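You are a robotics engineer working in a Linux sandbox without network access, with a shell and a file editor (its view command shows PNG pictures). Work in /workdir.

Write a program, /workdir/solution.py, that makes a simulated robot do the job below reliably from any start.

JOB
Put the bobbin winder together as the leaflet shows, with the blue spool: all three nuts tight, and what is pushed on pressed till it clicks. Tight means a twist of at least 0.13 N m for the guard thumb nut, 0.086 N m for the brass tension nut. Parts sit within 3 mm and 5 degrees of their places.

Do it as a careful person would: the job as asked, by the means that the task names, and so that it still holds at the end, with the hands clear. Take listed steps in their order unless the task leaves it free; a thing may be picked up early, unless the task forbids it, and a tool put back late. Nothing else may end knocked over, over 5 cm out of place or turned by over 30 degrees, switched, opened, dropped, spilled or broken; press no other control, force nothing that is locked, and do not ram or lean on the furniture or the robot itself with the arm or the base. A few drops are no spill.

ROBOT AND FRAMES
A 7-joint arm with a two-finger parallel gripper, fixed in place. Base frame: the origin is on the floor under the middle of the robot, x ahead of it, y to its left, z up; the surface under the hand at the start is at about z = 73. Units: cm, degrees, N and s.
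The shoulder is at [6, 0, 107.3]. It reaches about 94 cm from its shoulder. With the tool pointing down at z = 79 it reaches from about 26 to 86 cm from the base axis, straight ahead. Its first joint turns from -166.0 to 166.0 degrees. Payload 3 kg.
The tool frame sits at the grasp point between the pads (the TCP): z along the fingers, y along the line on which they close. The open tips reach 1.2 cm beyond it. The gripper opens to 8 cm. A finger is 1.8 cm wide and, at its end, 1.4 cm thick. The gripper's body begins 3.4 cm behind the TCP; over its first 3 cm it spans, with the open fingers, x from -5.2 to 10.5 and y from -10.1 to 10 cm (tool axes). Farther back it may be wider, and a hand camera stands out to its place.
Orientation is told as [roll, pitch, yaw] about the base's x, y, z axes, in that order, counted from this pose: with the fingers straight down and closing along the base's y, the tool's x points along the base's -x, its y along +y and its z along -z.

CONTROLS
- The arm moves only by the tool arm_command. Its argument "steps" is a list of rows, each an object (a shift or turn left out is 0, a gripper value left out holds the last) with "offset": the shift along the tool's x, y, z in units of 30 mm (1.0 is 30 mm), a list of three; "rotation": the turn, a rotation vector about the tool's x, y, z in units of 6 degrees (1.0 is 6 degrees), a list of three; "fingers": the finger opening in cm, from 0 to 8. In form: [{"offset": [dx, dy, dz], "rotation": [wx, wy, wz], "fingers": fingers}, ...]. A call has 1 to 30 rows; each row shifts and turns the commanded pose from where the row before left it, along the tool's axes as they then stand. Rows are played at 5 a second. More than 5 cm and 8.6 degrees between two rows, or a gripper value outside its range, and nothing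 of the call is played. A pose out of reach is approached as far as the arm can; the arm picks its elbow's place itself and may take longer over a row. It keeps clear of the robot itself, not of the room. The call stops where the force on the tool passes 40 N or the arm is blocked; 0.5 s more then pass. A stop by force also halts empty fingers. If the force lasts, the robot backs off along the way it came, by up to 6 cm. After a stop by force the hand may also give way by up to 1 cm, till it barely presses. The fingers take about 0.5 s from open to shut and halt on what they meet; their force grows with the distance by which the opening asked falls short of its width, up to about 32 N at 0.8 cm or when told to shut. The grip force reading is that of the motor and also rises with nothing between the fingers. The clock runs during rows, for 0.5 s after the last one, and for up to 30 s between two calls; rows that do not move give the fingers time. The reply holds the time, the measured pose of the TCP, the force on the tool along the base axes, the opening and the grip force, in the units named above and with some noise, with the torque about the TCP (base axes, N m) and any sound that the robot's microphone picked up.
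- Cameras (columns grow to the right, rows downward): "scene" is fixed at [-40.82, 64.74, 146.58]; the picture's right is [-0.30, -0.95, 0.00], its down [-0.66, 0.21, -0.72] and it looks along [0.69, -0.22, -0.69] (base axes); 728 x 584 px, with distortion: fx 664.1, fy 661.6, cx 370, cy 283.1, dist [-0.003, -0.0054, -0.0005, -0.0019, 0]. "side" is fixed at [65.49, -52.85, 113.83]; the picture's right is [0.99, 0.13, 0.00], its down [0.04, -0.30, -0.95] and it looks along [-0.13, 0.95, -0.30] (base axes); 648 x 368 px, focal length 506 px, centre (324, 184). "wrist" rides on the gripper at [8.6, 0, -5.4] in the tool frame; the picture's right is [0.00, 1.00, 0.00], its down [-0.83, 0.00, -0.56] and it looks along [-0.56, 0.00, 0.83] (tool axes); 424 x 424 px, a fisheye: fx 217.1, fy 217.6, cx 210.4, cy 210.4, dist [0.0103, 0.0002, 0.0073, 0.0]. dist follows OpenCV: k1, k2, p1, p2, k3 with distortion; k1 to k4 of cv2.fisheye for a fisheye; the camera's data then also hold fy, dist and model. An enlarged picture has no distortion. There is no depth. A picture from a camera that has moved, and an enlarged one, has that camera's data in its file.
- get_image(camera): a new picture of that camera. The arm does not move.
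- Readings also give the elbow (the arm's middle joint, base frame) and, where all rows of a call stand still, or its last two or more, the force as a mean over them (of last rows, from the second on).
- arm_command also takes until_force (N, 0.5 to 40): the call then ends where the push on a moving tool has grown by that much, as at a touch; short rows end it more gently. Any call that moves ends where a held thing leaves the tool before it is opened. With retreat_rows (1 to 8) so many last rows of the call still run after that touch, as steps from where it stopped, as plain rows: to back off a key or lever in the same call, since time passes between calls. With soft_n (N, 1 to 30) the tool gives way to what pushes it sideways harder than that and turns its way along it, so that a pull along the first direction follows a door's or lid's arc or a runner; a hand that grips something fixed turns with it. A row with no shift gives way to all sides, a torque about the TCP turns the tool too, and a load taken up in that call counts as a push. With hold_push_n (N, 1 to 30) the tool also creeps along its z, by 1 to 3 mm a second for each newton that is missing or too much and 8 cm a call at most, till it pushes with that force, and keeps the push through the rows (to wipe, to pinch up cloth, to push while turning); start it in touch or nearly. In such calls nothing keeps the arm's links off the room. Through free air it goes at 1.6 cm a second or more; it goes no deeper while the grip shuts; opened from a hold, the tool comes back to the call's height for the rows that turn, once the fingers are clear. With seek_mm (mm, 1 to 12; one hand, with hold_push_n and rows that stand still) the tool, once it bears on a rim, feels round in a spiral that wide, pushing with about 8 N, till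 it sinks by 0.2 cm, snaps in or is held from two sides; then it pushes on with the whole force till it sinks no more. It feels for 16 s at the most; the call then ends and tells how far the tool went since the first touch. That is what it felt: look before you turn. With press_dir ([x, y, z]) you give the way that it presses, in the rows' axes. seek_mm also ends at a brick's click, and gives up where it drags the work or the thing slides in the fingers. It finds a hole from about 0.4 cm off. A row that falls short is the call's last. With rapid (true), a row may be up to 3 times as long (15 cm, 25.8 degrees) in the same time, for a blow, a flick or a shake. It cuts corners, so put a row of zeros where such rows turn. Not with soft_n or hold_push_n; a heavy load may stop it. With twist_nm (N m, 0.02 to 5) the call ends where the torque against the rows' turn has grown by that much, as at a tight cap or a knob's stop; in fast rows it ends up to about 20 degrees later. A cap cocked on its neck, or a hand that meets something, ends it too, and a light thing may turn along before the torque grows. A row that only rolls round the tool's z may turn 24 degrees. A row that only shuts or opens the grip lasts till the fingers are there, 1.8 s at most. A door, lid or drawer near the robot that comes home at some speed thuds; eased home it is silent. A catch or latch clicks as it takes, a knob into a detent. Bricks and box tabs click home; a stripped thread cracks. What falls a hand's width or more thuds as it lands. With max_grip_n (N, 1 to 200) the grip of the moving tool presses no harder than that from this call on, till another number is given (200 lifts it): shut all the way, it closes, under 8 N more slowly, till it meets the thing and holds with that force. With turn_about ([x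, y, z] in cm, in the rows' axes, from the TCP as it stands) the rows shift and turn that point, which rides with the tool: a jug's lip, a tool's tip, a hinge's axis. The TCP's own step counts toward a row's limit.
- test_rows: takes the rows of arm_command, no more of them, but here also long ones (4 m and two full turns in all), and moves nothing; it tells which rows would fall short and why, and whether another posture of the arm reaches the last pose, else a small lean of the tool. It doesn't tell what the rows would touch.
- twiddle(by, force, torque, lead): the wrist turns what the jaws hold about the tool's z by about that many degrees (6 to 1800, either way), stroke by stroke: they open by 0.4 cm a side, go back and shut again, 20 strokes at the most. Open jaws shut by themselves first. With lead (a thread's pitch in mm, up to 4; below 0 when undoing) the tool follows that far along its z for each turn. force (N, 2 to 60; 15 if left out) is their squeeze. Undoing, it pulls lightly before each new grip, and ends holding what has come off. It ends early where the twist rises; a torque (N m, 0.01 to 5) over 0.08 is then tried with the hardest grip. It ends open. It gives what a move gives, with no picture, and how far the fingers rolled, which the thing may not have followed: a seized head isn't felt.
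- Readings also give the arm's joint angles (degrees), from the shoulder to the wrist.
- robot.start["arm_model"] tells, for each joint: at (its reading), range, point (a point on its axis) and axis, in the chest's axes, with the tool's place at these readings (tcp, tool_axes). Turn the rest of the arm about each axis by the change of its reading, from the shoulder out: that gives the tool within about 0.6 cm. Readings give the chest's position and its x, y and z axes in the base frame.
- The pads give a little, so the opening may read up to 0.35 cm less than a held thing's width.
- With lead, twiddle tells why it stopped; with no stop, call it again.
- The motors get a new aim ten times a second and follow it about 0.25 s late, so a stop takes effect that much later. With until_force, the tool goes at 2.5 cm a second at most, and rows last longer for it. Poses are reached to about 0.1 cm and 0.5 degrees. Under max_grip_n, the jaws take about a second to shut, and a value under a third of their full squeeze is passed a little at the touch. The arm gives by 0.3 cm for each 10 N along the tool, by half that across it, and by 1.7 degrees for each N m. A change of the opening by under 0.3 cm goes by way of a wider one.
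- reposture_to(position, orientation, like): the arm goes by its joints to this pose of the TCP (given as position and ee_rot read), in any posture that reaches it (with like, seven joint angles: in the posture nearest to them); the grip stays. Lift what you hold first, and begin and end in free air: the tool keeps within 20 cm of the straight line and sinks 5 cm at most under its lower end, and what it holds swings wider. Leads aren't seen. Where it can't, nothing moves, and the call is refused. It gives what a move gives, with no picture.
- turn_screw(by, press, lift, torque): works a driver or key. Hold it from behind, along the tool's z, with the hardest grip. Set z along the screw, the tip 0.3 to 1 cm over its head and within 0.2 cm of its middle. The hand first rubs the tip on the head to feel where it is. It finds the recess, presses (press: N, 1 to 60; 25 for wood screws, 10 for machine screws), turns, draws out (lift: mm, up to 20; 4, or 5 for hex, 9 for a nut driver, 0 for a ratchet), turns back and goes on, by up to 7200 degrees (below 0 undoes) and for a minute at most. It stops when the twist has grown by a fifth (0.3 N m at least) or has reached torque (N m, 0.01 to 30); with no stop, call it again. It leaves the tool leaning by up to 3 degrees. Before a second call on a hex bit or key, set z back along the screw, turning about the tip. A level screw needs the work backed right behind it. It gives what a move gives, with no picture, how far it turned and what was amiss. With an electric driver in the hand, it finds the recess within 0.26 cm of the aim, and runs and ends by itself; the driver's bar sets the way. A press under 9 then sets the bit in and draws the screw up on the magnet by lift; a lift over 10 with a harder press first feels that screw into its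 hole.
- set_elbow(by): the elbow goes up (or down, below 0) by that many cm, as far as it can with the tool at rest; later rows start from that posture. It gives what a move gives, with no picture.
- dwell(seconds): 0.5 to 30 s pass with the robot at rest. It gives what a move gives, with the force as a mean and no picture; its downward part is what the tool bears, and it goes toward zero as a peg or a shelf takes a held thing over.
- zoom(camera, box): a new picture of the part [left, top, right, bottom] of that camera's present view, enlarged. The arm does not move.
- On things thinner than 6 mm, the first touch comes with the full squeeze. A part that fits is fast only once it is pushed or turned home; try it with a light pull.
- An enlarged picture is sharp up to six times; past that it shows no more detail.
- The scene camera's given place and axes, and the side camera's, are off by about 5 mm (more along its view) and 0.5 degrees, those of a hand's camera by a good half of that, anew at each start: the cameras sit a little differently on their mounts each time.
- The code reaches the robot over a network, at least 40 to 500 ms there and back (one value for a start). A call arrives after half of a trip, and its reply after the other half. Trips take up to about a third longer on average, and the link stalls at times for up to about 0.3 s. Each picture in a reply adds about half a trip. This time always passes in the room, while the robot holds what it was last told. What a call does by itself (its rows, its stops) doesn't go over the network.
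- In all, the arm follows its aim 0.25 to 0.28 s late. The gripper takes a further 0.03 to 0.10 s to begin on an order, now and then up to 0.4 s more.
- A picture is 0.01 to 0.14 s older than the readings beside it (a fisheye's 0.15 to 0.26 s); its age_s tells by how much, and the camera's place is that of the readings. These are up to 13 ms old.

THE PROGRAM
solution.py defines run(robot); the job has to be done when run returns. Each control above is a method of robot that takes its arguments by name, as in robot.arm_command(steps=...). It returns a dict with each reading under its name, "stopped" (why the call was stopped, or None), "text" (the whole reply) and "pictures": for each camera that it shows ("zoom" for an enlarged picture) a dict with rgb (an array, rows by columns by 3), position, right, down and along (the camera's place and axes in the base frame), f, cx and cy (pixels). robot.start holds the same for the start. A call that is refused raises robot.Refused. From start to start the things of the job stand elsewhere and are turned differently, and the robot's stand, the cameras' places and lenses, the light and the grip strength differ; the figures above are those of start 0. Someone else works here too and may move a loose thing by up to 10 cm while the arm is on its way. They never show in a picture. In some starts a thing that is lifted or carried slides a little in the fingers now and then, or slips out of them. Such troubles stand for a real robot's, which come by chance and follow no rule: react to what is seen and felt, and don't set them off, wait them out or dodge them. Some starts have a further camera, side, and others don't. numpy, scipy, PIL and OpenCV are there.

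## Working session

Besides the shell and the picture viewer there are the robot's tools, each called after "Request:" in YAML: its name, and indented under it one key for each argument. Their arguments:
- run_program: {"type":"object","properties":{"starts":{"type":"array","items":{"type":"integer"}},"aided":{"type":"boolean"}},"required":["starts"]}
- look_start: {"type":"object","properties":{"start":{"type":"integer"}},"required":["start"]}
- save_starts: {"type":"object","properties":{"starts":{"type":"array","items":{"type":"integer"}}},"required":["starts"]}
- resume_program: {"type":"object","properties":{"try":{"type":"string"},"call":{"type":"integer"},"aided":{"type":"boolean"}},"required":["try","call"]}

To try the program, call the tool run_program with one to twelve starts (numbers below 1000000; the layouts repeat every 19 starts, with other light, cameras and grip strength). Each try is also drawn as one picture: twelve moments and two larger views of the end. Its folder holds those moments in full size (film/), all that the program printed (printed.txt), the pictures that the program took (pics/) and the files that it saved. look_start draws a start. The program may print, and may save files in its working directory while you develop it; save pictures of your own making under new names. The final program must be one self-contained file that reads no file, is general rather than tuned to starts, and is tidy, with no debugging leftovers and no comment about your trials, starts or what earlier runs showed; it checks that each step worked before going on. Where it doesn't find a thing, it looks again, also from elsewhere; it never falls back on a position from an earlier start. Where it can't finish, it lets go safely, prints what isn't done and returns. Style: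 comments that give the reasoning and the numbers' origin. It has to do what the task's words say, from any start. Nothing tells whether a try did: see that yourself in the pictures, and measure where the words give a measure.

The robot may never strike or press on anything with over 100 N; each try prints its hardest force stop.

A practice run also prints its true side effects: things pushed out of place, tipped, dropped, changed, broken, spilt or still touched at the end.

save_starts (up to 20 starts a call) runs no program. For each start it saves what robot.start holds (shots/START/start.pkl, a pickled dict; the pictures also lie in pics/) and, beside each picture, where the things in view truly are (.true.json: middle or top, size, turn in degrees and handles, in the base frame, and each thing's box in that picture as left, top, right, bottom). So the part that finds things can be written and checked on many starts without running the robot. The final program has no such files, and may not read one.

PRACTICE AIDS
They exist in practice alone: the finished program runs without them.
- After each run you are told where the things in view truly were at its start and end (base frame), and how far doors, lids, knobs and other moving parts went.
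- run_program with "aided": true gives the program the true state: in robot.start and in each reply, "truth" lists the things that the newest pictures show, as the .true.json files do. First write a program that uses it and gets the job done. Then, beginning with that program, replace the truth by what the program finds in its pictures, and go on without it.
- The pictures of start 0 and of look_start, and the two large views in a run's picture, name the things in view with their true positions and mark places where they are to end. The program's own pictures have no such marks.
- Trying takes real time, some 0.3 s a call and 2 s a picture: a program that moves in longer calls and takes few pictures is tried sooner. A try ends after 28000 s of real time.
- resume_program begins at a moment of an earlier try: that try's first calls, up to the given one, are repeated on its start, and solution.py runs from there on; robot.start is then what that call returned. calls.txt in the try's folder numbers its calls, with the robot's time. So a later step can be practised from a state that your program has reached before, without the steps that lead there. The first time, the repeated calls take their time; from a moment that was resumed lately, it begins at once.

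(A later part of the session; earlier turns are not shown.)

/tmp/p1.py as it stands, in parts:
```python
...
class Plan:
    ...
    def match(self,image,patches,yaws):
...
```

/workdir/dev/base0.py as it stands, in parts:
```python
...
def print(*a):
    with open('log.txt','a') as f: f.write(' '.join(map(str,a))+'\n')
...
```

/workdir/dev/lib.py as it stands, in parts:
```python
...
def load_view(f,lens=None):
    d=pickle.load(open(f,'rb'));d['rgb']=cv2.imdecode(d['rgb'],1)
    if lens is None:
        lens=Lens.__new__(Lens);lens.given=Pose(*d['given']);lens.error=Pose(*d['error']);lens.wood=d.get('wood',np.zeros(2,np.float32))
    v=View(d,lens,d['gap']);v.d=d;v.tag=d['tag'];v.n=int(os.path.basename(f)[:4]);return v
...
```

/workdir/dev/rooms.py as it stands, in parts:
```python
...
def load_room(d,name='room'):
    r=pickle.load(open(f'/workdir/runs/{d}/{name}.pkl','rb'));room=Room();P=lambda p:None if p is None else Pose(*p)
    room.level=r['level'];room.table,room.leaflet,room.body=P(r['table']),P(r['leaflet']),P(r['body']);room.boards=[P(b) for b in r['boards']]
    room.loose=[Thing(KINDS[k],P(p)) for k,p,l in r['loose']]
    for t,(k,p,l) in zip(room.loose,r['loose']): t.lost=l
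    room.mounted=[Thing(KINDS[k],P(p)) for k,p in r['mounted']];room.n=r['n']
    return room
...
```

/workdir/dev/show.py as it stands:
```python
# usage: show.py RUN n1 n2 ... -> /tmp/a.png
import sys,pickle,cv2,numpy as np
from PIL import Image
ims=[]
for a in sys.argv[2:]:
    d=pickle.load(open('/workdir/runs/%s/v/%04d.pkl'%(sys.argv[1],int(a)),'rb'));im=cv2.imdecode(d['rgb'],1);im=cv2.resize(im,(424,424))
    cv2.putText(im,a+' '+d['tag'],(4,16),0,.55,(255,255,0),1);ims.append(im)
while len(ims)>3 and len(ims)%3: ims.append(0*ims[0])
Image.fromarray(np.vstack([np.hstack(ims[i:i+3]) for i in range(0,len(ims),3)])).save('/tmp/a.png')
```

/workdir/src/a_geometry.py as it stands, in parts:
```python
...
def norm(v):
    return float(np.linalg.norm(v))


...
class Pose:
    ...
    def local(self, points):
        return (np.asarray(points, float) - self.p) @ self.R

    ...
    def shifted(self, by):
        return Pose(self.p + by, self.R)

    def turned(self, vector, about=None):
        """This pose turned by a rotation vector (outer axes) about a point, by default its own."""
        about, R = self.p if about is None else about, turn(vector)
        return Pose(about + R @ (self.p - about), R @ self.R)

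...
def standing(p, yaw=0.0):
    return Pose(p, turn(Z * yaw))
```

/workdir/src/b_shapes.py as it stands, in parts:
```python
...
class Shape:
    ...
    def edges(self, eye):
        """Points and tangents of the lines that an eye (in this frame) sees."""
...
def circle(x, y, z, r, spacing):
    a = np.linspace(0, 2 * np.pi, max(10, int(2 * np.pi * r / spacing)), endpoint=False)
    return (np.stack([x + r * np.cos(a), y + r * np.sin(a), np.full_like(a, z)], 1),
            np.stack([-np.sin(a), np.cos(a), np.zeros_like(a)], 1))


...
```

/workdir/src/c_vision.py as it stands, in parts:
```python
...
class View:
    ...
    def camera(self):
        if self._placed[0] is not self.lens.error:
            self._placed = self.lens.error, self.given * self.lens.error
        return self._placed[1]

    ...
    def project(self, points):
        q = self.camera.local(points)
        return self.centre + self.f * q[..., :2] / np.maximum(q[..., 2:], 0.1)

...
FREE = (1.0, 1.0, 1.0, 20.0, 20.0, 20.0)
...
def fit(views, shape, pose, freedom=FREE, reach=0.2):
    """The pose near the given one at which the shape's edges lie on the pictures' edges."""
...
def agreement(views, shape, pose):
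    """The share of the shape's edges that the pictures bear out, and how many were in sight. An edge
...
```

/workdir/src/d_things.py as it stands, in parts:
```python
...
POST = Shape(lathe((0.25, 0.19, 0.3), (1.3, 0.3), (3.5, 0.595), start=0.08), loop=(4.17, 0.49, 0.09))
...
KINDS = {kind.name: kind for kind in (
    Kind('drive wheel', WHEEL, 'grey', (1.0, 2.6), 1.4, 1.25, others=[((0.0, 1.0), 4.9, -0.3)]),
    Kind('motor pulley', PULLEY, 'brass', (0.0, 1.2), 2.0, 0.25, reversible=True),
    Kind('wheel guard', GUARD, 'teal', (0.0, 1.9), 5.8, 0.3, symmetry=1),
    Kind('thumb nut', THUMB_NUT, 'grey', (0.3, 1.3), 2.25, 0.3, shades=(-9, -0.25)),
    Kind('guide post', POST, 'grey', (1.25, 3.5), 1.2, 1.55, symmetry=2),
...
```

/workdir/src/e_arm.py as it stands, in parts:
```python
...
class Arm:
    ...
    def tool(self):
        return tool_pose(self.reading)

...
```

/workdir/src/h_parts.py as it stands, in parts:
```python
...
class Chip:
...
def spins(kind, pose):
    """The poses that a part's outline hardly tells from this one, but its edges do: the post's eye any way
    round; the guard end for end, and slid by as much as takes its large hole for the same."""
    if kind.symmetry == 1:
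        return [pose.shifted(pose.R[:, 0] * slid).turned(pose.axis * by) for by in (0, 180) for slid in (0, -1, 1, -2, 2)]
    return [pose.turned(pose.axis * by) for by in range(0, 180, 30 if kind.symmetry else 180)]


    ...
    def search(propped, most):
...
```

```bash
cd /workdir; awk '/^STEP 0/{f=1} /^STEP 1/{f=0} f' runs/029_start6/log.txt | sed -n '/eye grip/,$p' | cut -c1-215 | sed 's/\[.mean force.*//' | head -130
```

```text
NOTE eye grip 1.05
   #121 t=294 mv {'steps': 1}  [49.49, 40.83, 84.99] [-0.2, 0.0, 13.0] F [-0.2, -0.4, -0.7] gap 1.05 42.2 
   #122 test True [49.42 40.79 79.93]
   #123 t=300 mv {'steps': 26}  [49.46, 40.84, 85.33] [0.1, -0.3, 131.6] F [0.3, -0.5, -0.2] gap 1.05 42.7 
   #124 look body [49.46 40.77 77.26] 9.0
BODY [-0.01 -0.01  0.  ] 0.27 0.74 542
   #125 t=302 mv {'steps': 6, 'until_force': 6.0}  [49.37, 40.85, 82.71] [-0.1, -0.1, 131.9] F [0.2, -0.5, 0.2] gap 1.05 43.3 
   #126 look guide [49.47 40.74 78.01] 2.5
GUIDE [-0.03 -0.01  0.  ] 0.77 138
   #127 look hold [49.41 40.83 82.46] 3.01
HOLD guide post [-0.29  0.05  1.29] [-0.5   6.68 -0.01] 0.43
THREAD the guide post is not in the fingers as it should be
   #128 test True [49.4  40.75 79.93]
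   #129 t=306 mv {'steps': 12}  [49.42, 40.83, 85.32] [-0.1, -0.1, 131.9] F [0.2, 0.7, -0.7] gap 1.05 42.9 
   #130 look body [49.44 40.73 77.26] 9.0
BODY [ 0.   -0.04 -0.  ] 0.02 0.75 538
   #131 t=309 mv {'steps': 6, 'until_force': 6.0}  [49.42, 40.72, 82.7] [-0.1, -0.1, 131.9] F [1.2, 0.0, -0.3] gap 1.05 43.1 
   #132 look guide [49.44 40.69 78.01] 2.5
GUIDE [ 0.    0.03 -0.  ] 0.73 138
   #133 look hold [49.46 40.7  82.45] 3.01
HOLD guide post [-0.13  0.03  1.26] [ 0.73  4.55 -0.01] 0.51
   #134 t=310 mv {'steps': 1}  [49.61, 40.61, 83.94] [0.4, -4.6, 131.6] F [0.9, -0.3, -0.6] gap 1.05 43.1 
   #135 t=311 mv {'steps': 3, 'until_force': 6.0}  [49.58, 40.52, 83.42] [0.4, -4.6, 131.6] F [-0.1, 0.5, 0.0] gap 1.05 42.8 
   #136 t=313 mv {'steps': 3, 'until_force': 6.0}  [49.59, 40.52, 82.82] [0.8, -4.9, 131.5] F [-0.4, -0.4, 0.1] gap 1.05 43.0 
MISS [-0.04 -0.06  0.09]
   #137 t=316 mv {'steps': 20, 'until_force': 3.0, 'soft_n': 2.0}  [49.58, 40.62, 81.85] [0.8, -4.9, 131.5] F [-0.6, 1.1, 0.0] gap 1.05 42.6 ['heard: snap', "stopped in row 12: the force on the tool changed by as mu
SLIDE 0.67
   #138 t=317 mv {'steps': 2} f=2.05 [49.58, 40.61, 81.85] [0.8, -4.9, 131.5] F [-0.8, -0.4, 0.1] gap 2.06 0.0 
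   #139 t=320 mv {'steps': 8, 'until_force': 6.0}  [49.58, 40.56, 86.41] [0.8, -4.9, 131.5] F [0.7, -0.3, -0.5] gap 2.06 0.1 
   #140 look seat [49.44 40.72 79.68] 3.61
SEAT guide post [-0.01  0.01 -0.01] 3.21 0.7
   #141 t=326 mv {'steps': 23} f=8.00 [48.22, 39.65, 90.26] [0.0, 0.2, 43.3] F [1.0, -0.1, -0.1] gap 7.97 0.0 
   #142 look close [49.45 40.73 80.55] 2.5
   #143 t=331 mv {'steps': 23} f=8.00 [50.5, 39.44, 90.34] [-0.2, 0.3, 133.0] F [0.0, -0.6, 0.1] gap 7.97 0.2 
   #144 look close [49.45 40.73 80.55] 2.5
NOTE close guide post [49.42 40.73 77.25] tilt 0.0 yaw -55.7 [0.79, 0.68]
NOTE post off by -7.4
   #145 t=335 mv {'steps': 11} f=2.80 [49.6, 40.7, 86.36] [0.7, -4.8, 131.7] F [1.0, 0.2, 0.1] gap 2.77 0.0 
   #146 t=337 mv {'steps': 6, 'until_force': 6.0}  [49.61, 40.7, 81.86] [0.7, -4.8, 131.7] F [0.0, 0.0, 0.3] gap 2.77 0.0 
   #147 t=338 mv {'steps': 1} f=0.00 [49.58, 40.64, 81.84] [0.9, -5.0, 131.4] F [-1.4, 1.6, -0.6] gap 1.05 42.8 
   #148 t=340 mv {'steps': 3, 'twist_nm': 0.2}  [49.61, 40.63, 81.84] [1.0, -5.0, 138.5] F [0.6, -0.6, 0.3] gap 1.05 42.8 
   #149 t=341 mv {'steps': 4, 'hold_push_n': 4.0, 'press_dir': [0.0872, -0.0174, 0.996], 'soft_n': 2.0}  [49.61, 40.63, 81.84] [0.9, -5.0, 138.5] F [-0.9, -1.0, 3.7] gap 1.05 42.8 
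PUSH 4.0 None
   #150 t=342 mv {'steps': 2} f=2.00 [49.61, 40.63, 81.84] [0.9, -5.0, 138.5] F [0.5, 0.2, 0.6] gap 2.05 0.1 
   #151 t=345 mv {'steps': 4, 'until_force': 6.0}  [49.55, 40.52, 86.26] [0.7, -5.0, 131.8] F [0.4, 0.1, 0.8] gap 2.05 0.0 
   #152 t=351 mv {'steps': 23} f=8.00 [48.15, 39.66, 90.13] [0.1, -0.1, 43.3] F [0.3, 1.2, -0.1] gap 7.98 0.1 
   #153 look close [49.42 40.73 80.55] 2.5
   #154 t=356 mv {'steps': 23} f=8.00 [50.57, 39.51, 90.22] [-0.2, -0.2, 133.1] F [-0.4, 0.2, -0.2] gap 7.98 0.0 
   #155 look close [49.42 40.73 80.55] 2.5
NOTE close guide post [49.46 40.74 77.25] tilt 0.0 yaw -55.2 [0.84, 0.75]
NOTE post off by -6.89
   #156 t=360 mv {'steps': 11} f=2.80 [49.72, 40.71, 86.44] [0.8, -4.6, 131.7] F [0.8, 0.0, 0.3] gap 2.79 0.0 
   #157 t=362 mv {'steps': 6, 'until_force': 6.0}  [49.51, 40.56, 81.7] [0.8, -4.6, 131.7] F [-0.1, -0.5, -0.6] gap 2.79 0.1 
   #158 t=363 mv {'steps': 1} f=0.00 [49.55, 40.59, 81.73] [0.7, -4.6, 131.2] F [1.8, 1.5, 0.7] gap 1.05 43.3 
   #159 t=365 mv {'steps': 3, 'twist_nm': 0.2}  [49.59, 40.58, 81.73] [0.9, -4.8, 138.1] F [1.9, 2.0, 0.0] gap 1.05 43.3 
   #160 t=366 mv {'steps': 4, 'hold_push_n': 4.0, 'press_dir': [0.0837, -0.0157, 0.9964], 'soft_n': 2.0}  [49.59, 40.58, 81.73] [0.9, -4.8, 138.1] F [1.3, 0.8, 1.7] gap 1.05 42.9 
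PUSH 4.0 None
   #161 t=368 mv {'steps': 2} f=2.00 [49.58, 40.57, 81.61] [0.9, -4.8, 138.1] F [0.4, 0.7, -0.4] gap 2.04 0.1 
   #162 t=370 mv {'steps': 4, 'until_force': 6.0}  [49.45, 40.61, 86.29] [0.9, -5.0, 131.5] F [0.1, 0.0, 0.0] gap 2.04 0.0 
   #163 t=376 mv {'steps': 23} f=8.00 [48.33, 39.62, 90.28] [0.3, 0.0, 43.3] F [0.1, -0.3, 0.2] gap 8.01 0.1 
   #164 look close [49.46 40.74 80.55] 2.5
   #165 t=381 mv {'steps': 23} f=8.00 [50.65, 39.54, 90.23] [0.1, 0.1, 133.0] F [-0.3, -0.1, 0.0] gap 8.01 0.0 
   #166 look close [49.46 40.74 80.55] 2.5
NOTE close guide post [49.42 40.7  77.26] tilt 0.0 yaw -51.7 [0.85, 0.74]
NOTE post off by -3.41
   #167 t=384 mv {'steps': 11} f=2.80 [49.48, 40.71, 86.46] [0.6, -4.7, 131.8] F [-0.4, -0.6, -0.2] gap 2.75 0.1 
   #168 t=387 mv {'steps': 6, 'until_force': 6.0}  [49.5, 40.56, 81.86] [1.0, -5.0, 131.3] F [0.0, -0.8, 0.1] gap 2.75 0.0 
   #169 t=388 mv {'steps': 1} f=0.00 [49.53, 40.59, 81.89] [1.0, -5.0, 131.3] F [0.6, 1.6, -0.4] gap 1.03 42.7 
   #170 t=389 mv {'steps': 3, 'twist_nm': 0.2}  [49.53, 40.61, 81.87] [0.9, -5.0, 134.7] F [-0.1, 0.9, 1.5] gap 1.03 42.8 
   #171 t=391 mv {'steps': 4, 'hold_push_n': 4.0, 'press_dir': [0.0872, -0.0156, 0.9961], 'soft_n': 2.0}  [49.53, 40.61, 81.84] [0.9, -5.0, 134.6] F [-0.7, 0.1, 2.7] gap 1.03 43.1 
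PUSH 4.0 None
   #172 t=392 mv {'steps': 2} f=2.00 [49.54, 40.61, 81.73] [0.9, -5.0, 134.6] F [-0.9, 0.2, 0.2] gap 2.05 0.1 
   #173 t=394 mv {'steps': 4, 'until_force': 6.0}  [49.52, 40.63, 86.3] [0.8, -4.9, 131.7] F [0.5, -0.7, -0.7] gap 2.05 0.0 
   #174 t=400 mv {'steps': 23} f=8.00 [48.3, 39.53, 90.31] [0.0, -0.1, 43.3] F [-0.2, 0.5, -0.1] gap 8.01 0.0 
   #175 look close [49.42 40.7  80.56] 2.5
   #176 t=406 mv {'steps': 23} f=8.00 [50.59, 39.5, 90.27] [0.0, -0.1, 133.2] F [0.0, 0.0, -0.8] gap 8.01 0.1 
   #177 look close [49.42 40.7  80.56] 2.5
NOTE close guide post [49.41 40.69 77.25] tilt 0.0 yaw -56.3 [0.86, 0.75]
NOTE post off by -7.94
```

```bash
cd /workdir; grep -h "post off by" runs/02[048]_*/log.txt | awk '{printf "%s ", $NF}'; echo; for d in runs/02[048]_*; do n=$(grep -c "post off by" $d/log.txt); [ "$n" -gt 1 ] && echo $d $(grep "post off by" $d/log.txt | awk '{printf "%s ", $NF}'); done
```

```text
2.9 1.64 -0.04 -6.63 -1.29 -0.33 0.94 -0.09 0.26 0.39 0.26 0.55 -0.43 -0.37 0.15 0.4 1.22 -1.42 2.83 1.16 3.04 -0.21 -0.73 0.41 -0.53 2.21 1.13 
runs/020_start1 2.9 1.64
runs/020_start14 -6.63 -1.29
runs/028_start132 2.83 1.16
runs/028_start133 3.04 -0.21
runs/028_start137 2.21 1.13
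```

```bash
cd /workdir; awk '/^STEP 0/{f=1} /^STEP 1/{f=0} f' runs/029_start5/log.txt | grep -v " test " | cut -c1-200 | sed 's/\[.mean force.*//' | sed -n '20,62p'; echo; awk '/^STEP 3/{f=1} f' runs/029_start7/log.txt | grep -E "^[A-Z]|stopped|heard" | cut -c1-210
```

```text
   #102 t=263 mv {'steps': 6, 'until_force': 6.0}  [48.2, 30.11, 82.81] [0.4, 61.6, 151.3] F [-0.6, 1.3, -1.1] gap 1.06 30.2 
   #103 look guide [49.08 29.65 78.09] 2.5
GUIDE [-0.03 -0.02 -0.  ] 0.74 49
   #104 look hold [49.05 29.64 82.52] 3.01
HOLD guide post [-0.61  0.04  0.49] [ -0.49 -10.89  -0.92] 0.59
   #105 t=265 mv {'steps': 2}  [47.9, 30.23, 83.3] [-4.3, 72.9, 148.0] F [0.2, 0.8, -0.1] gap 1.06 29.9 
   #106 t=266 mv {'steps': 3, 'until_force': 6.0}  [47.88, 30.22, 82.78] [-3.6, 72.4, 149.1] F [1.1, 0.3, -0.1] gap 1.06 30.0 
   #107 t=268 mv {'steps': 3, 'until_force': 6.0}  [47.91, 30.2, 82.28] [-3.6, 72.4, 149.2] F [0.2, 0.3, -0.7] gap 1.06 30.4 
MISS [-0.   -0.04  0.14]
   #108 t=271 mv {'steps': 13, 'until_force': 3.0, 'soft_n': 2.0}  [47.93, 30.2, 81.09] [-3.7, 72.4, 149.1] F [0.4, 0.0, 0.7] gap 1.06 30.0 
SLIDE 0.5
   #109 t=272 mv {'steps': 2} f=2.06 [47.98, 30.17, 81.03] [-4.1, 72.6, 148.4] F [-0.3, 0.1, -0.4] gap 2.07 0.0 
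   #110 t=274 mv {'steps': 3, 'until_force': 6.0}  [47.99, 30.3, 84.93] [-4.1, 72.6, 148.4] F [0.8, -0.6, 0.3] gap 2.07 0.0 
MOVE guide post [49.05 29.63 77.44] tilt 0.0 yaw 60.9 r 52.26 (1.25, 3.5) (False, np.int64(165), 0, 0, 0, 0) None
   #114 t=282 mv {'steps': 30} f=8.00 [50.76, 30.79, 90.91] [-0.1, 6.3, 34.2] F [0.1, 0.6, -0.1] gap 8.0 0.1 
   #115 t=285 mv {'steps': 10}  [50.74, 30.87, 90.87] [-0.2, 25.0, 34.7] F [0.0, 0.4, 0.2] gap 8.0 0.1 
   #116 look hold [49.05 29.63 79.86] 3.5
MEASURE guide post [49.02 29.53 77.29] tilt 0.0 yaw 67.3 moved [-0.02 -0.1  -0.15] 0.26
RECOGNISE 0.08 [50.41 31.94 77.9 ] tilt 90.4 yaw -33.7
STUCK the guide post is not where it was
   #117 t=289 mv {'steps': 3}  [50.74, 30.87, 90.87] [-0.2, 25.0, 34.7] F [-1.3, 0.6, -0.5] gap 8.0 0.0 
   #118 t=292 mv {'steps': 15} f=8.00 [49.36, 27.55, 91.58] [-0.3, 0.2, 32.2] F [-0.3, -0.1, -0.2] gap 8.0 0.1 
   #119 look body [53.57 30.2  77.29] 9.0
BODY [ 0.02  0.01 -0.  ] -0.21 0.74 609
   #120 t=296 mv {'steps': 12} f=8.00 [47.75, 28.85, 89.55] [0.0, -0.1, 34.5] F [-0.4, 0.6, 0.7] gap 8.0 0.1 
   #121 look close [49.1  29.67 80.38] 3.53
   #122 t=301 mv {'steps': 23} f=8.00 [50.13, 28.23, 89.55] [0.1, 0.0, 124.2] F [0.5, 0.0, -0.3] gap 8.0 0.1 
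   #123 look close [49.1  29.67 80.38] 3.53
NOTE close guide post [49.42 29.45 77.71] tilt 18.8 yaw -67.1 [0.27, 0.09]
NOTE climbed [49.46 29.41 77.56] tilt 18.7 yaw -56.2 0.19
   #124 t=308 mv {'steps': 23} f=8.00 [40.3, 23.55, 95.61] [0.4, -0.1, 34.7] F [-0.4, 0.5, -0.2] gap 8.0 0.0 
   #125 look find [49.05 29.63 73.09] 15.0
   #126 t=314 mv {'steps': 24} f=8.00 [50.74, 27.92, 97.87] [0.1, 20.1, 134.4] F [-0.2, 0.4, 0.3] gap 8.0 0.0 
   #127 look find [49.05 29.63 73.09] 15.0
REVIEW drive wheel 0.76
REVIEW bobbin 0.62
   #128 t=320 mv {'steps': 23} f=8.00 [36.02, 29.44, 86.76] [0.2, -0.1, 44.9] F [0.5, 0.8, -0.5] gap 8.0 0.0 
   #129 look seed [38.85 32.33 74.09] 4.42
SEED [38.85 32.33 74.09] 2.4 [('guide post', 0.52, 90)]
   #130 t=331 mv {'steps': 26} f=8.00 [42.62, 31.4, 86.62] [0.3, 0.1, 164.5] F [-0.4, 0.4, -0.4] gap 8.0 0.1 
   #131 look seed [38.85 32.33 74.09] 4.42
SEED [38.85 32.33 74.09] 2.4 [('guide post', 0.52, 89)]
   #132 t=344 mv {'steps': 27} f=8.00 [59.83, 45.25, 86.59] [-0.3, -0.1, 39.8] F [-0.1, -0.2, -0.2] gap 8.0 0.0 

STEP 3 spool pin call 341 t 773.7 cpu 144.73
MOVE spool pin [20.66 59.83 74.12] tilt 0.4 yaw -38.9 r 61.61 (2.2, 8.9) (False, np.int64(210), 0, 0, 0, 0) None
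MEASURE spool pin [20.29 59.81 83.25] tilt 180.0 yaw -38.9 moved [-0.38 -0.02  9.13] 0.51
STUCK the spool pin lies otherwise than it seemed to
STUCK there is no way to take the spool pin as it lies
BODY [ 0.01  0.03 -0.  ] 0.12 0.79 740
REVIEW brass nut 0.42
REVIEW felt pad 0.35
REVIEW green spool 0.33
SEED [20.29 60.11 74.06] 2.1 [('spool pin', 0.61, 0)]
MOVE spool pin [20.17 60.   74.12] tilt 0.1 yaw -45.0 r 61.65 (2.2, 8.9) (False, np.int64(210), 0, 0, 0, 0) None
MEASURE spool pin [20.15 59.98 74.1 ] tilt 0.0 yaw -45.0 moved [-0.01 -0.02 -0.02] 0.83
MEASURE spool pin [20.16 59.98 74.14] tilt 0.2 yaw -45.0 moved [0.01 0.01 0.03] 0.7
GRIP spool pin 0.54 0.6 24.0 miss [-0.05  0.05 -0.03] [0.   0.   0.01]
BODY [ 0.01  0.04 -0.  ] 0.07 0.8 419
GUIDE [-0.05  0.02  0.  ] 0.87 137
HOLD spool pin [-0.08 -0.01  0.04] [0.06 0.84 0.  ] 0.83
MISS [-0.05 -0.04  0.13]
   #377 t=870 mv {'steps': 20, 'until_force': 3.0, 'soft_n': 2.0}  [29.35, 37.62, 84.36] [-0.1, -0.4, 106.9] F [0.2, 1.1, -2.1] gap 0.54 23.9 ["stopped in row 9: the force on the tool changed by as much as was 
SLIDE 0.91
PUSH 4.0 0.74
   #379 t=873 mv {'steps': 11, 'until_force': 3.0, 'soft_n': 2.0}  [29.35, 37.64, 84.05] [0.0, -0.4, 106.9] F [1.4, 0.4, -0.4] gap 0.54 23.8 ["stopped in row 4: the force on the tool changed by as much as was a
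SLIDE 0.6
PUSH 4.0 0.6
PUSH 7.0 0.55
PUSH 10.0 0.5
   #383 t=882 mv {'steps': 8, 'hold_push_n': 13.0, 'press_dir': [0.0105, 0.0017, 0.9999], 'soft_n': 2.0}  [29.34, 37.68, 83.5] [-0.2, -0.6, 106.9] F [-0.5, -1.3, 10.6] gap 0.54 24.1 ['mean force: [-1.08, -0.39,
PUSH 13.0 0.05
SEAT spool pin [-0.01 -0.01  0.06] 0.0 0.87
NOTE close spool pin [29.34 37.58 77.39] tilt 0.1 yaw 106.7 [0.89, 0.86]
STEP 4 felt pad call 391 t 899.0 cpu 417.88
MOVE felt pad [14.27 66.12 74.68] tilt 0.7 yaw -45.0 r 66.64 (0.0, 0.4) (False, np.int64(180), 0, 0, 0, 0) None
MEASURE felt pad [14.12 66.22 74.66] tilt 0.0 yaw -45.0 moved [-0.15  0.1  -0.02] 0.29
RECOGNISE 0.55 [13.81 66.41 74.64] tilt 0.3 yaw -44.8
MEASURE felt pad [13.8  66.38 74.71] tilt 0.3 yaw -44.8 moved [-0.01 -0.03  0.07] 0.71
GRIP felt pad 3.84 4.0 23.8 miss [ 0.1   0.07 -0.06] [-0.01  0.    0.01]
   #405 t=926 mv {'steps': 13, 'until_force': 4}  [8.58, 64.56, 75.94] [-16.7, -0.2, 87.7] F [0.3, -0.5, -0.1] gap 3.78 23.9 ["stopped in row 13: the force on the tool changed by as much as was asked; the comma
NOTE swivel 0.0
STUCK the felt pad slipped out
BODY [-0.03 -0.03  0.  ] -0.15 0.79 828
REVIEW brass nut 0.27
REVIEW spool cap 0.84
REVIEW green spool 0.17
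SEED [ 8.76 64.46 74.06] 2.4 [('felt pad', 0.91, 0)]
SEED [18.96 59.66 74.06] 0.9 []
SEED [15.66 79.16 74.06] 1.9 []
MOVE felt pad [ 8.83 64.56 73.88] tilt 0.5 yaw 89.6 r 64.62 (0.0, 0.4) (False, np.int64(195), 0, 0, 0, 0) None
MEASURE felt pad [ 8.82 64.53 73.86] tilt 0.0 yaw 89.6 moved [-0.02 -0.03 -0.01] 0.93
MEASURE felt pad [ 8.8  64.54 73.86] tilt 0.0 yaw 89.6 moved [-0.02  0.01 -0.  ] 0.93
   #432 t=978 mv {'steps': 4, 'until_force': 6.0}  [8.77, 64.61, 75.83] [0.0, 0.1, 105.2] F [-0.4, 0.2, 1.0] gap 5.57 0.0 ["stopped in row 4: the force on the tool changed by as much as was asked; the commanded
STUCK the hand did not get through (stopped in row 4: the force on the tool changed by as much as was asked; the commanded pose now lies on the row's line, as far along as the tool got)
MOVE felt pad [ 8.8  64.54 73.86] tilt 0.0 yaw 89.6 r 64.6 (0.0, 0.4) (False, np.int64(195), 0, 0, 0, 0) None
MEASURE felt pad [ 8.82 64.54 73.86] tilt 0.0 yaw 89.6 moved [0.02 0.   0.  ] 0.93
MEASURE felt pad [ 8.79 64.56 73.86] tilt 0.0 yaw 89.6 moved [-0.03  0.02  0.  ] 0.93
   #443 t=992 mv {'steps': 5, 'until_force': 6.0}  [8.79, 64.68, 75.82] [0.0, 0.0, 105.2] F [-0.8, 0.3, 0.1] gap 5.6 0.1 ["stopped in row 5: the force on the tool changed by as much as was asked; the commanded 
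STUCK the hand did not get through (stopped in row 5: the force on the tool changed by as much as was asked; the commanded pose now lies on the row's line, as far along as the tool got)
MOVE felt pad [ 8.79 64.56 73.86] tilt 0.0 yaw 89.6 r 64.62 (0.0, 0.4) (False, np.int64(255), 0, 0, 0, 0) None
MEASURE felt pad [ 8.8  64.56 73.86] tilt 0.0 yaw 89.6 moved [ 0.01 -0.   -0.  ] 0.94
MEASURE felt pad [ 8.8  64.52 73.86] tilt 0.0 yaw 89.6 moved [-0.   -0.04 -0.  ] 0.92
   #455 t=1011 mv {'steps': 9, 'until_force': 2.0}  [8.71, 64.48, 75.02] [0.1, 0.2, 165.0] F [0.1, -0.8, 0.0] gap 5.63 0.1 ["stopped in row 9: the force on the tool changed by as much as was asked; the commande
GRIP felt pad 3.88 4.0 24.1 miss [-0.09 -0.05 -0.06] [ 0.09 -0.04 -0.02]
BODY [ 0.01 -0.02  0.  ] 0.03 0.81 751
GUIDE [-0.04  0.09 -0.  ] 0.81 89
HOLD felt pad [-0.02 -0.01 -0.21] [2.2  2.75 0.01] 0.9
MISS [0.02 0.04 0.22]
SLIDE 0.0
SEAT felt pad [-0.01  0.01 -0.04] 0.29 0.9
```

```bash
cd /workdir; awk '/^STEP 0/{f=1} /^STEP 1/{f=0} f' runs/029_start5/log.txt | grep -v " test " | cut -c1-200 | sed 's/\[.mean force.*//' | sed -n '1,20p'; cat > /tmp/t8.py <<'E'
exec(open('/workdir/dev/rooms.py').read())
for n in (103,104,116):
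    d=pickle.load(open('/workdir/runs/029_start5/v/%04d.pkl'%n,'rb'))
    print(n,[t for t in (d['truth'] or []) if 'post' in str(t)])
E
python3 /tmp/t8.py | cut -c1-600; ls runs/029_start5/v | sed -n '30,50p' | tr '\n' ' '; python3 dev/show.py 029_start5 87 90 101 103 104 116
```

```text
STEP 0 guide post call 82 t 226.7 cpu 85.92
MOVE guide post [65.01 -5.29 74.51] tilt 89.3 yaw -117.2 r 59.25 (1.25, 3.5) (False, np.float64(62.79558007806267), -62, 0, 0, 0) [49.11 29.67 77.34] tilt 0.0 yaw -89.6
   #87 t=235 mv {'steps': 19} f=2.10 [62.85, -4.24, 85.67] [-0.1, -27.3, -26.9] F [0.1, -0.4, 0.1] gap 2.07 0.0 
   #88 look pick [62.86 -4.19 74.54] 3.41
MEASURE guide post [64.99 -5.24 74.5 ] tilt 89.0 yaw -117.3 moved [-0.02  0.05 -0.01] 0.73
   #89 t=237 mv {'steps': 1} f=2.10 [62.65, -4.04, 85.68] [-0.3, -26.8, -27.3] F [0.1, -0.1, 0.0] gap 2.07 0.0 
   #90 t=241 mv {'steps': 8, 'until_force': 6.0}  [62.81, -4.08, 80.03] [0.1, -27.0, -27.4] F [0.0, 0.3, 0.1] gap 2.07 0.1 
   #91 look pick [62.85 -4.13 74.54] 3.41
MEASURE guide post [65.02 -5.25 74.47] tilt 89.4 yaw -117.4 moved [ 0.03 -0.01 -0.02] 0.6
   #92 t=242 mv {'steps': 1} f=2.10 [62.81, -4.08, 80.03] [0.1, -27.0, -27.4] F [0.6, 0.9, -0.5] gap 2.07 0.2 
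   #93 t=244 mv {'steps': 4, 'until_force': 6.0}  [62.61, -3.95, 76.99] [0.3, -27.5, -27.5] F [0.1, 0.4, 0.3] gap 2.07 0.0 
   #94 t=246 mv {'steps': 4, 'until_force': 6.0}  [62.63, -4.03, 75.48] [-0.3, -27.6, -27.2] F [0.2, 0.6, 0.3] gap 2.07 0.1 
   #95 t=247 mv {'steps': 2} f=0.00 [62.63, -4.03, 75.49] [-0.3, -27.6, -27.2] F [-0.5, -0.2, -0.6] gap 1.05 29.7 
GRIP guide post 1.05 1.2 29.7 miss [-0.06  0.01 -0.04] [0.   0.   0.01]
   #96 t=249 mv {'steps': 4, 'until_force': 15.0}  [62.73, -3.95, 78.58] [-0.3, -27.6, -27.2] F [0.3, 0.0, -1.0] gap 1.05 29.7 
   #99 t=256 mv {'steps': 30}  [50.44, 27.81, 85.49] [-0.3, -0.2, 134.8] F [1.3, -0.5, -0.2] gap 1.06 30.0 
   #100 t=260 mv {'steps': 17}  [48.2, 30.14, 85.48] [0.4, 61.6, 151.3] F [0.1, 0.5, -0.6] gap 1.06 29.8 
   #101 look body [49.11 29.67 77.34] 9.0
BODY [-0.03 -0.    0.  ] 0.21 0.76 461
   #102 t=263 mv {'steps': 6, 'until_force': 6.0}  [48.2, 30.11, 82.81] [0.4, 61.6, 151.3] F [-0.6, 1.3, -1.1] gap 1.06 30.2 
103 [{'name': 'thread guide post', 'centre': [49.3, 29.5, 82.4], 'size': [1.2, 1.2, 4.7], 'yaw': 50.0, 'tilt': 1, 'foot_top_z': [80.1, 84.8]}]
104 [{'name': 'thread guide post', 'centre': [49.3, 29.5, 82.4], 'size': [1.2, 1.2, 4.7], 'yaw': 50.0, 'tilt': 1, 'foot_top_z': [80.1, 84.8]}]
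116 [{'name': 'thread guide post', 'centre': [38.8, 32.4, 73.6], 'size': [1.2, 1.2, 4.7], 'yaw': 100.0, 'tilt': 90, 'foot_top_z': [72.9, 74.3]}]
0045.pkl 0048.pkl 0050.pkl 0052.pkl 0054.pkl 0056.pkl 0058.pkl 0060.pkl 0062.pkl 0064.pkl 0066.pkl 0068.pkl 0070.pkl 0072.pkl 0074.pkl 0076.pkl 0078.pkl 0080.pkl 0082.pkl 0088.pkl 0091.pkl Traceback (most recent call last):
  File "/workdir/dev/show.py", line 6, in <module>
    d=pickle.load(open('/workdir/runs/%s/v/%04d.pkl'%(sys.argv[1],int(a)),'rb'));im=cv2.imdecode(d['rgb'],1);im=cv2.resize(im,(424,424))
                  ~~~~^^^^^^^^^^^^^^^^^^^^^^^^^^^^^^^^^^^^^^^^^^^^^^^^^^^^^^^^^
FileNotFoundError: [Errno 2] No such file or directory: '/workdir/runs/029_start5/v/0087.pkl'
```

```bash
cd /workdir; cat > /tmp/t9.py <<'E'
exec(open('/workdir/dev/rooms.py').read())
def log(*a): pass
run='029_start5';v=load_view('/workdir/runs/%s/v/0104.pkl'%run);room=load_room(run,'room0')
kind=KINDS['guide post'];shape=POST;v.blockers=[]
true=standing(np.array([49.3,29.5,80.1+.09-.08]),50.0)
prior=standing(v.d['point']-shape.middle,60.9)
ims=[]
line,pivot=v.tool.R[:,1],prior(Z*kind.pivot)
starts=spins(kind,prior)+[prior.shifted(-Z*by) for by in (.3,.6,1,-.3)]+[prior.turned(line*by,pivot) for by in (-20,-10,10,20)]
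res=[]
for s in starts+[true]:
    p=fit([v],shape,s,FREE,0.2);m,c=agreement([v],shape,p);res.append(p);print(round(m,2),c,p(shape.middle),round(p.tilt),round(p.yaw))
best=max(res[:-1],key=lambda p:agreement([v],shape,p)[0])
for p in (None,prior,best,res[-1]):
    im=v.rgb.copy()
    if p is not None:
        pts,_=shape.edges(p.local(v.camera.p))
        for x,y in v.project(p(pts)): cv2.circle(im,(int(x),int(y)),1,(255,0,0),-1)
    ims.append(im)
cv2.imwrite('/tmp/b.png',np.hstack(ims)[...,::-1])
print(v.camera.p)
E
python3 /tmp/t9.py; grep -h "^HOLD" runs/02[48]_*/log.txt | tr -d '[]' | awk '{n=NF; t=sqrt($(n-3)^2+$(n-2)^2); s=sqrt($(n-6)^2+$(n-5)^2+$(n-4)^2); if (t>5||s>0.4) print}' | sort | head -70
```

```text
0.47 109 [49.096 29.625 82.219] 1 59
0.45 116 [49.1   29.632 82.139] 2 95
0.37 107 [49.019 29.655 82.663] 1 120
0.34 104 [49.02  29.644 82.647] 1 151
0.42 109 [49.015 29.65  82.679] 1 -179
0.49 117 [49.089 29.579 82.14 ] 3 -147
0.42 116 [49.041 29.642 82.518] 2 60
0.47 112 [49.051 29.522 81.778] 3 62
0.42 106 [49.157 29.553 81.175] 0 63
0.54 123 [49.019 29.6   82.842] 1 63
0.36 128 [48.947 29.62  82.576] 20 54
0.59 120 [49.157 29.533 81.754] 11 59
0.39 93 [49.005 29.635 82.741] 10 57
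0.38 121 [49.221 29.509 81.952] 23 60
0.59 120 [49.338 29.432 81.876] 2 60
[47.503 30.516 93.017]
HOLD brass nut -0.13  0.05  0.59 -0.12 -0.73 -0.   0.75
HOLD guide post -0.34 -0.02  0.29 -0.89 -2.01 -1.68 0.65
HOLD guide post -0.35  0.01  0.57 -0.03 -6.04  0.05 0.66
HOLD guide post -0.57 -0.03  0.51 -0.24 -2.85 -0.46 0.69
HOLD guide post -0.72 -0.01  0.54  0.11 -3.96  0.2  0.8
HOLD tension disc  0.28 -0.03 -0.15 -0.41 24.52  0.   0.49
HOLD tension disc -0.04 -0.04 -0.05  5.47 -1.58 -0.02 0.93
HOLD tension disc -0.57  0.03  0.44 -3.09  5.63 -0.02 0.81
HOLD tension disc -0.75  0.    0.39 -5.25  3.05  2.38 0.62
```

View /tmp/b.png

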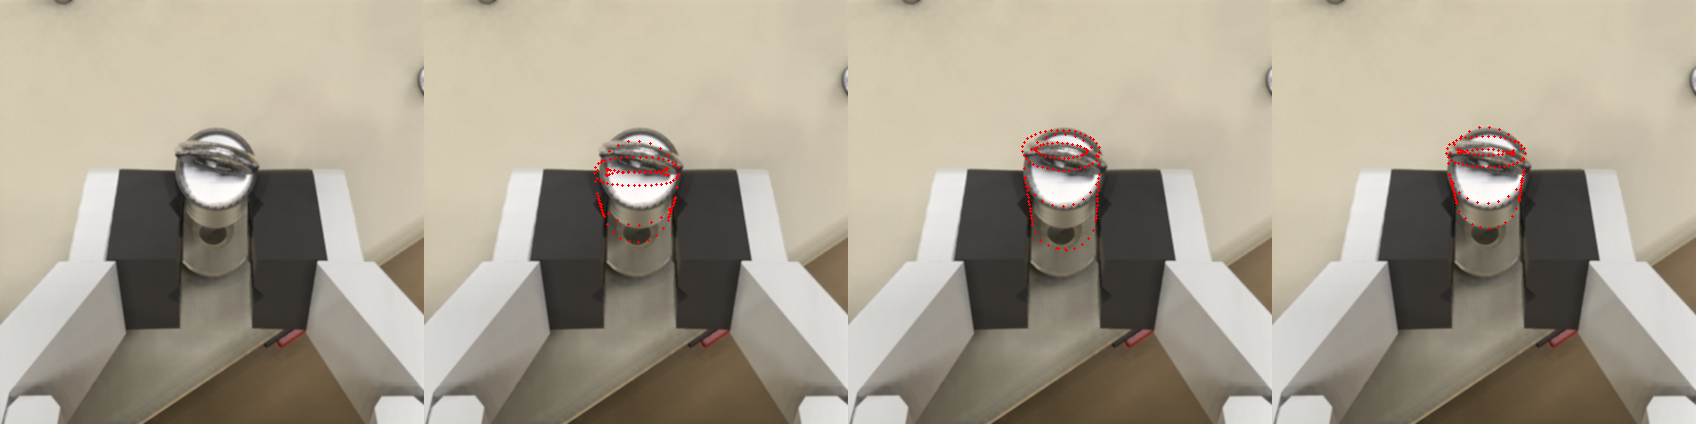

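```bash
cd /workdir; cat > /tmp/holds.py <<'E'
import re,glob,os,pickle,numpy as np
np.set_printoptions(precision=2,suppress=True)
for d in sorted(glob.glob('/workdir/runs/0[12]*')):
    if not os.path.exists(d+'/log.txt'): continue
    L=open(d+'/log.txt').read().split('\n');n=None
    for i,l in enumerate(L):
        m=re.match(r'   #(\d+) look hold',l)
        if m: n=int(m[1])
        if l.startswith('MOVE'): mv=l
        m=re.match(r'HOLD (.*?) \[(.*?)\] \[(.*?)\] (.*)',l)
        if m:
            s=np.array(m[2].split(),float);t=np.array(m[3].split(),float)
            if np.linalg.norm(s)>0.33 or np.linalg.norm(t)>5.5:
                f=d+'/v/%04d.pkl'%n
                tr=''
                if os.path.exists(f):
                    v=pickle.load(open(f,'rb'))
                    if v.get('truth'):
                        c=min(v['truth'],key=lambda t:np.linalg.norm(np.array(t.get('centre',(0,0,0)))-v['point']));tr='TRUE %s tilt %s'%(np.array(c['centre'])-v['point'],c.get('tilt'))
                else: tr='nofile'
                lean=re.search(r'\((False|True), [^,]*, (-?\d+)',mv)
                after=[x[:22] for x in L[i+1:i+40] if re.match('SLIDE|PUSH|THREAD|STUCK|SEAT',x)][:5]
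                print(os.path.basename(d),n,m[1],s,t[:2],m[4],'lean',lean and lean[2],tr,'|',' '.join(after))
E
python3 /tmp/holds.py | cut -c1-220 | tail -50
```

```text
020_start1 1022 spool pin [-0.2   0.04  0.34] [-0.03  6.41] 0.7 lean 62  | SLIDE 0.92 PUSH 4.0 0.81
020_start1 1047 spool pin [ 0.02  0.04 -0.4 ] [ 0.07 -4.71] 0.77 lean 0  | SLIDE 0.73 PUSH 4.0 0.59 PUSH 4.0 0.41 PUSH 4.0 0.35 PUSH 7.0 0.23
020_start10 453 guide post [-0.34 -0.    0.37] [-0.34  0.27] 0.72 lean -62  | SLIDE 0.41 SLIDE 0.5
020_start13 294 wheel guard [-0.08 -0.01 -0.05] [ 0.49 -7.11] 0.66 lean 0  | SLIDE 1.65
020_start13 564 wheel guard [-0.46  0.02  0.43] [-6.38  3.27] 0.75 lean -25  | SLIDE 1.61 PUSH 4.0 0.75
020_start14 470 guide post [-0.56  0.02  0.43] [0.16 5.95] 0.62 lean 0  | SLIDE 0.79 PUSH 4.0 0.45 PUSH 4.0 -0.19 PUSH 4.0 -0.19 PUSH 7.0 -0.2
020_start14 656 spring [ 0.44 -0.03 -0.22] [-0.08 -6.27] 0.66 lean 0  | THREAD the spring sits THREAD the spring cann THREAD the spring cann STUCK the spring canno
020_start9 879 tension disc [-0.36 -0.    0.23] [2.78 3.14] 0.72 lean 0  | SLIDE 2.85 PUSH 4.0 2.84 SEAT tension disc [-0. STUCK the tension disc
020_start9 1205 blue spool [ 0.03 -0.01  1.01] [0.62 0.15] 0.39 lean 0  | THREAD the blue spool  THREAD the blue spool  STUCK the blue spool i
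020_start9 1211 blue spool [ 0.01 -0.01  1.07] [0.45 1.13] 0.41 lean 0  | THREAD the blue spool  STUCK the blue spool i
023_start11 570 guide post [-1.1   0.12  0.95] [-2.21  1.22] 0.82 lean -53  | SLIDE 0.43
023_start23 483 guide post [-0.56  0.01  0.53] [0.55 0.11] 0.62 lean -62  | SLIDE 0.47 SLIDE 0.85
023_start34 667 guide post [-0.33  0.03  0.3 ] [0.13 1.75] 0.63 lean -62  | SLIDE 0.43
023_start34 1196 spool pin [-0.14  0.06  0.1 ] [0.3  6.52] 0.73 lean 62  | SLIDE 0.43 STUCK the spool pin is
023_start35 318 wheel guard [-0.21  0.03  0.2 ] [ 7.31 -1.63] 0.46 lean 0  | THREAD the wheel guard THREAD the wheel guard THREAD the wheel guard STUCK the wheel guard 
023_start35 325 wheel guard [ 0.29  0.03 -0.48] [-10.06 -18.92] 0.46 lean 0  | THREAD the wheel guard THREAD the wheel guard STUCK the wheel guard 
023_start35 1672 thumb nut [-0.32 -0.15  0.2 ] [3.   0.19] 0.55 lean 0  | SLIDE 0.11 PUSH 4.0 -0.13
023_start35 1836 thumb nut [-0.25 -0.15  0.19] [-0.41 -0.39] 0.7 lean 0  | SLIDE 0.87 PUSH 4.0 -0.2 PUSH 4.0 -0.2
023_start35 1957 thumb nut [-0.3  -0.1   0.17] [ 6.38 -3.18] 0.56 lean 0  | SLIDE 0.62 PUSH 4.0 0.55
023_start35 2859 speed knob [ 0.16 -0.14 -0.4 ] [ 1.92 -0.2 ] 0.78 lean 0  | SLIDE 0.15 PUSH 4.0 0.05 SEAT speed knob [ 0.01 THREAD injected drop STUCK injected drop
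023_start35 2939 tension disc [ 0.03 -0.17 -0.1 ] [6.22 1.62] 0.86 lean 0  | SLIDE 0.04 SEAT tension disc [-0. THREAD injected drop STUCK injected drop
023_start35 2990 tension disc [-0.15  0.01  0.17] [-5.89 11.47] 0.56 lean 0  | SLIDE 2.59 PUSH 4.0 2.31 SLIDE 1.05 PUSH 4.0 -0.01 SEAT tension disc [-0.
023_start35 3018 spring [ 0.19 -0.11 -0.19] [  2.04 -25.18] 0.59 lean 0  | THREAD the spring sits SLIDE 2.4 PUSH 4.0 2.4 PUSH 4.0 0.01 SEAT spring [-0.    0.
023_start35 3024 spring [-0.22 -0.06  0.17] [-1.7 22.8] 0.74 lean 0  | SLIDE 2.4 PUSH 4.0 2.4 PUSH 4.0 0.01 SEAT spring [-0.    0. STUCK the spring is no
023_start35 3749 felt pad [-0.65  0.03  0.44] [ 2.96 17.01] 0.5 lean 0  | SLIDE 3.76
023_start35 3774 felt pad [ 0.06 -0.17 -0.41] [-3.39  0.8 ] 0.73 lean 0  | SLIDE 3.76 PUSH 4.0 3.76 PUSH 4.0 3.74 THREAD the felt pad do SLIDE 0.09
023_start36 263 wheel guard [ 0.13 -0.05 -0.37] [ 4.75 -2.57] 0.7 lean -15  | SLIDE -0.01 SEAT wheel guard [-0.0
023_start36 570 guide post [-0.91 -0.    0.67] [ 0.41 -2.79] 0.7 lean -62  | SLIDE 0.45 SLIDE 0.01
023_start37 473 guide post [ 0.16  0.05 -0.37] [-0.15  5.84] 0.74 lean 25  | SLIDE 0.18 PUSH 4.0 0.1 PUSH 7.0 0.1 PUSH 10.0 0.09 PUSH 13.0 0.08
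023_start6 708 tension disc [ 0.06  0.02 -0.04] [-3.19  6.01] 0.92 lean 0  | SLIDE 0.02 SEAT tension disc [-0. THREAD injected drop STUCK injected drop
024_start100 427 speed knob [-0.16  0.01  0.3 ] [ 1.1  -1.71] 0.77 lean 0  | SLIDE 0.61 PUSH 4.0 -0.08 SEAT speed knob [ 0.02
024_start101 445 tension disc [-0.04 -0.04 -0.05] [ 5.47 -1.58] 0.93 lean 0  | SLIDE 0.01 SEAT tension disc [-0.
024_start102 417 guide post [-0.27  0.02  0.27] [ 0.21 -1.22] 0.75 lean -62  | SLIDE 0.53
024_start104 368 guide post [-0.72 -0.01  0.54] [ 0.11 -3.96] 0.8 lean -62  | SLIDE 0.44
024_start106 627 tension disc [-0.57  0.03  0.44] [-3.09  5.63] 0.81 lean 0  | SLIDE 2.72 PUSH 4.0 2.72 SEAT tension disc [ 0. STUCK the tension disc
024_start106 773 brass nut [-0.13  0.05  0.59] [-0.12 -0.73] 0.75 lean 0  | SLIDE -0.27 PUSH 4.0 -0.27
025_start108 1409 speed knob [ 0.26 -0.08 -0.32] [-0.11  0.61] 0.77 lean 25  | SLIDE 1.24 PUSH 4.0 1.23 PUSH 4.0 0.16 SEAT speed knob [-0.03
025_start108 4822 spool pin [-0.08 -0.04 -0.37] [-0.15 -4.22] 0.76 lean 0  | SLIDE 0.88 PUSH 4.0 0.87 PUSH 7.0 0.85 PUSH 10.0 0.85 PUSH 13.0 0.85
025_start111 369 guide post [-0.6  -0.03  0.42] [ 1.   -0.66] 0.58 lean -62  | SLIDE 0.56 SLIDE 0.5
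025_start112 397 guide post [-0.73  0.03  0.59] [-0.69 -0.76] 0.62 lean -62  | SLIDE 0.48
025_start112 717 spring [-0.21  0.02  0.09] [ 0.31 19.58] 0.67 lean 0  | SLIDE 2.33 PUSH 4.0 1.62 SLIDE 1.58 PUSH 4.0 1.58 SEAT spring [0.   0.03
028_start127 354 guide post [-0.35  0.01  0.57] [-0.03 -6.04] 0.66 lean 62  | SLIDE 0.78 THREAD the guide post  STUCK the guide post s
028_start130 367 guide post [-0.34 -0.02  0.29] [-0.89 -2.01] 0.65 lean -62  | SLIDE 0.41
028_start131 480 tension disc [ 0.28 -0.03 -0.15] [-0.41 24.52] 0.49 lean 0  | THREAD the hand did no THREAD the tension dis THREAD the tension dis STUCK the tension disc
028_start131 489 tension disc [-0.75  0.    0.39] [-5.25  3.05] 0.62 lean 0  | THREAD the tension dis THREAD the tension dis STUCK the tension disc
028_start137 417 guide post [-0.57 -0.03  0.51] [-0.24 -2.85] 0.69 lean -62  | SLIDE 0.43
029_start5 104 guide post [-0.61  0.04  0.49] [ -0.49 -10.89] 0.59 lean -62 TRUE [ 0.25 -0.14 -0.12] tilt 1 | SLIDE 0.5 STUCK the guide post i
029_start6 127 guide post [-0.29  0.05  1.29] [-0.5   6.68] 0.43 lean 0 TRUE [-0.01 -0.03 -2.06] tilt 2 | THREAD the guide post  SLIDE 0.67 SEAT guide post [-0.01 PUSH 4.0 None
029_start6 133 guide post [-0.13  0.03  1.26] [0.73 4.55] 0.51 lean 0 TRUE [ 0.04 -0.   -2.05] tilt 1 | SLIDE 0.67 SEAT guide post [-0.01 PUSH 4.0 None PUSH 4.0 None
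029_start6 386 felt pad [-0.    0.04 -0.35] [5.22 0.1 ] 0.84 lean 0 TRUE [-0.02 -0.    0.41] tilt 5 | SLIDE -0.1 SEAT felt pad [-0.02  
```

```bash
cd /workdir; cat > dev/holdtest.py <<'E'
exec(open('/workdir/dev/rooms.py').read())
import re,glob
def log(*a): pass
def cases():
    for d in sorted(glob.glob('/workdir/runs/02[0-9]*'))+sorted(glob.glob('/workdir/runs/03*')):
        if not os.path.exists(d+'/log.txt'): continue
        L=open(d+'/log.txt').read().split('\n');n=None;fresh=False
        for i,l in enumerate(L):
            m=re.match(r'   #(\d+) look hold',l)
            if m: n=int(m[1])
            if l.startswith('MOVE'): mv=l
            if l.startswith('GRIP'): fresh=True
            if l.startswith('STEP'): k=int(l.split()[1])
            m=re.match(r'HOLD (.*?) \[(.*?)\] \[(.*?)\] (.*)',l)
            if m and fresh and os.path.exists(d+'/v/%04d.pkl'%n):
                fresh=False
                yield os.path.basename(d),n,k,m[1],int(re.search(r'\((False|True), [^,]*, (-?\d+)',mv)[2]),np.array(m[2].split(),float),np.array(m[3].split(),float),float(m[4])
if __name__=='__main__':
    out=[]
    for run,n,k,name,lean,s,t,mark in cases():
        if name=='wheel guard': continue
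        v=load_view('/workdir/runs/%s/v/%04d.pkl'%(run,n));kind=KINDS[name];shape=kind.shape;v.blockers=[]
        prior=standing(v.d['point']-shape.middle,0.0)
        line,pivot=v.tool.R[:,1],prior(Z*kind.pivot)
        if kind.symmetry: prior=max(spins(kind,prior),key=lambda p:agreement([v],shape,fit([v],shape,p,FREE,0.2))[0])
        starts=[prior]+[prior.shifted(-Z*by) for by in (.3,.6,1,-.3)]+[prior.turned(line*by,pivot) for by in (-20,-10,10,20)]+[prior.shifted(v.tool.axis*by) for by in (.3,.6)]
        fits=[fit([v],shape,p,FREE,0.2) for p in starts]
        out.append(dict(run=run,n=n,name=name,lean=lean,eye=v.camera.p,R=v.tool.R,prior=prior(shape.middle),fits=[(agreement([v],shape,p)[0],p(shape.middle),p.axis) for p in fits],truth=v.d.get('truth')))
    pickle.dump(out,open('/tmp/holds.pkl','wb'));print(len(out))
E
time python3 dev/holdtest.py
```

```text
651
real	1m0.355s
user	0m58.141s
sys	0m0.684s
```

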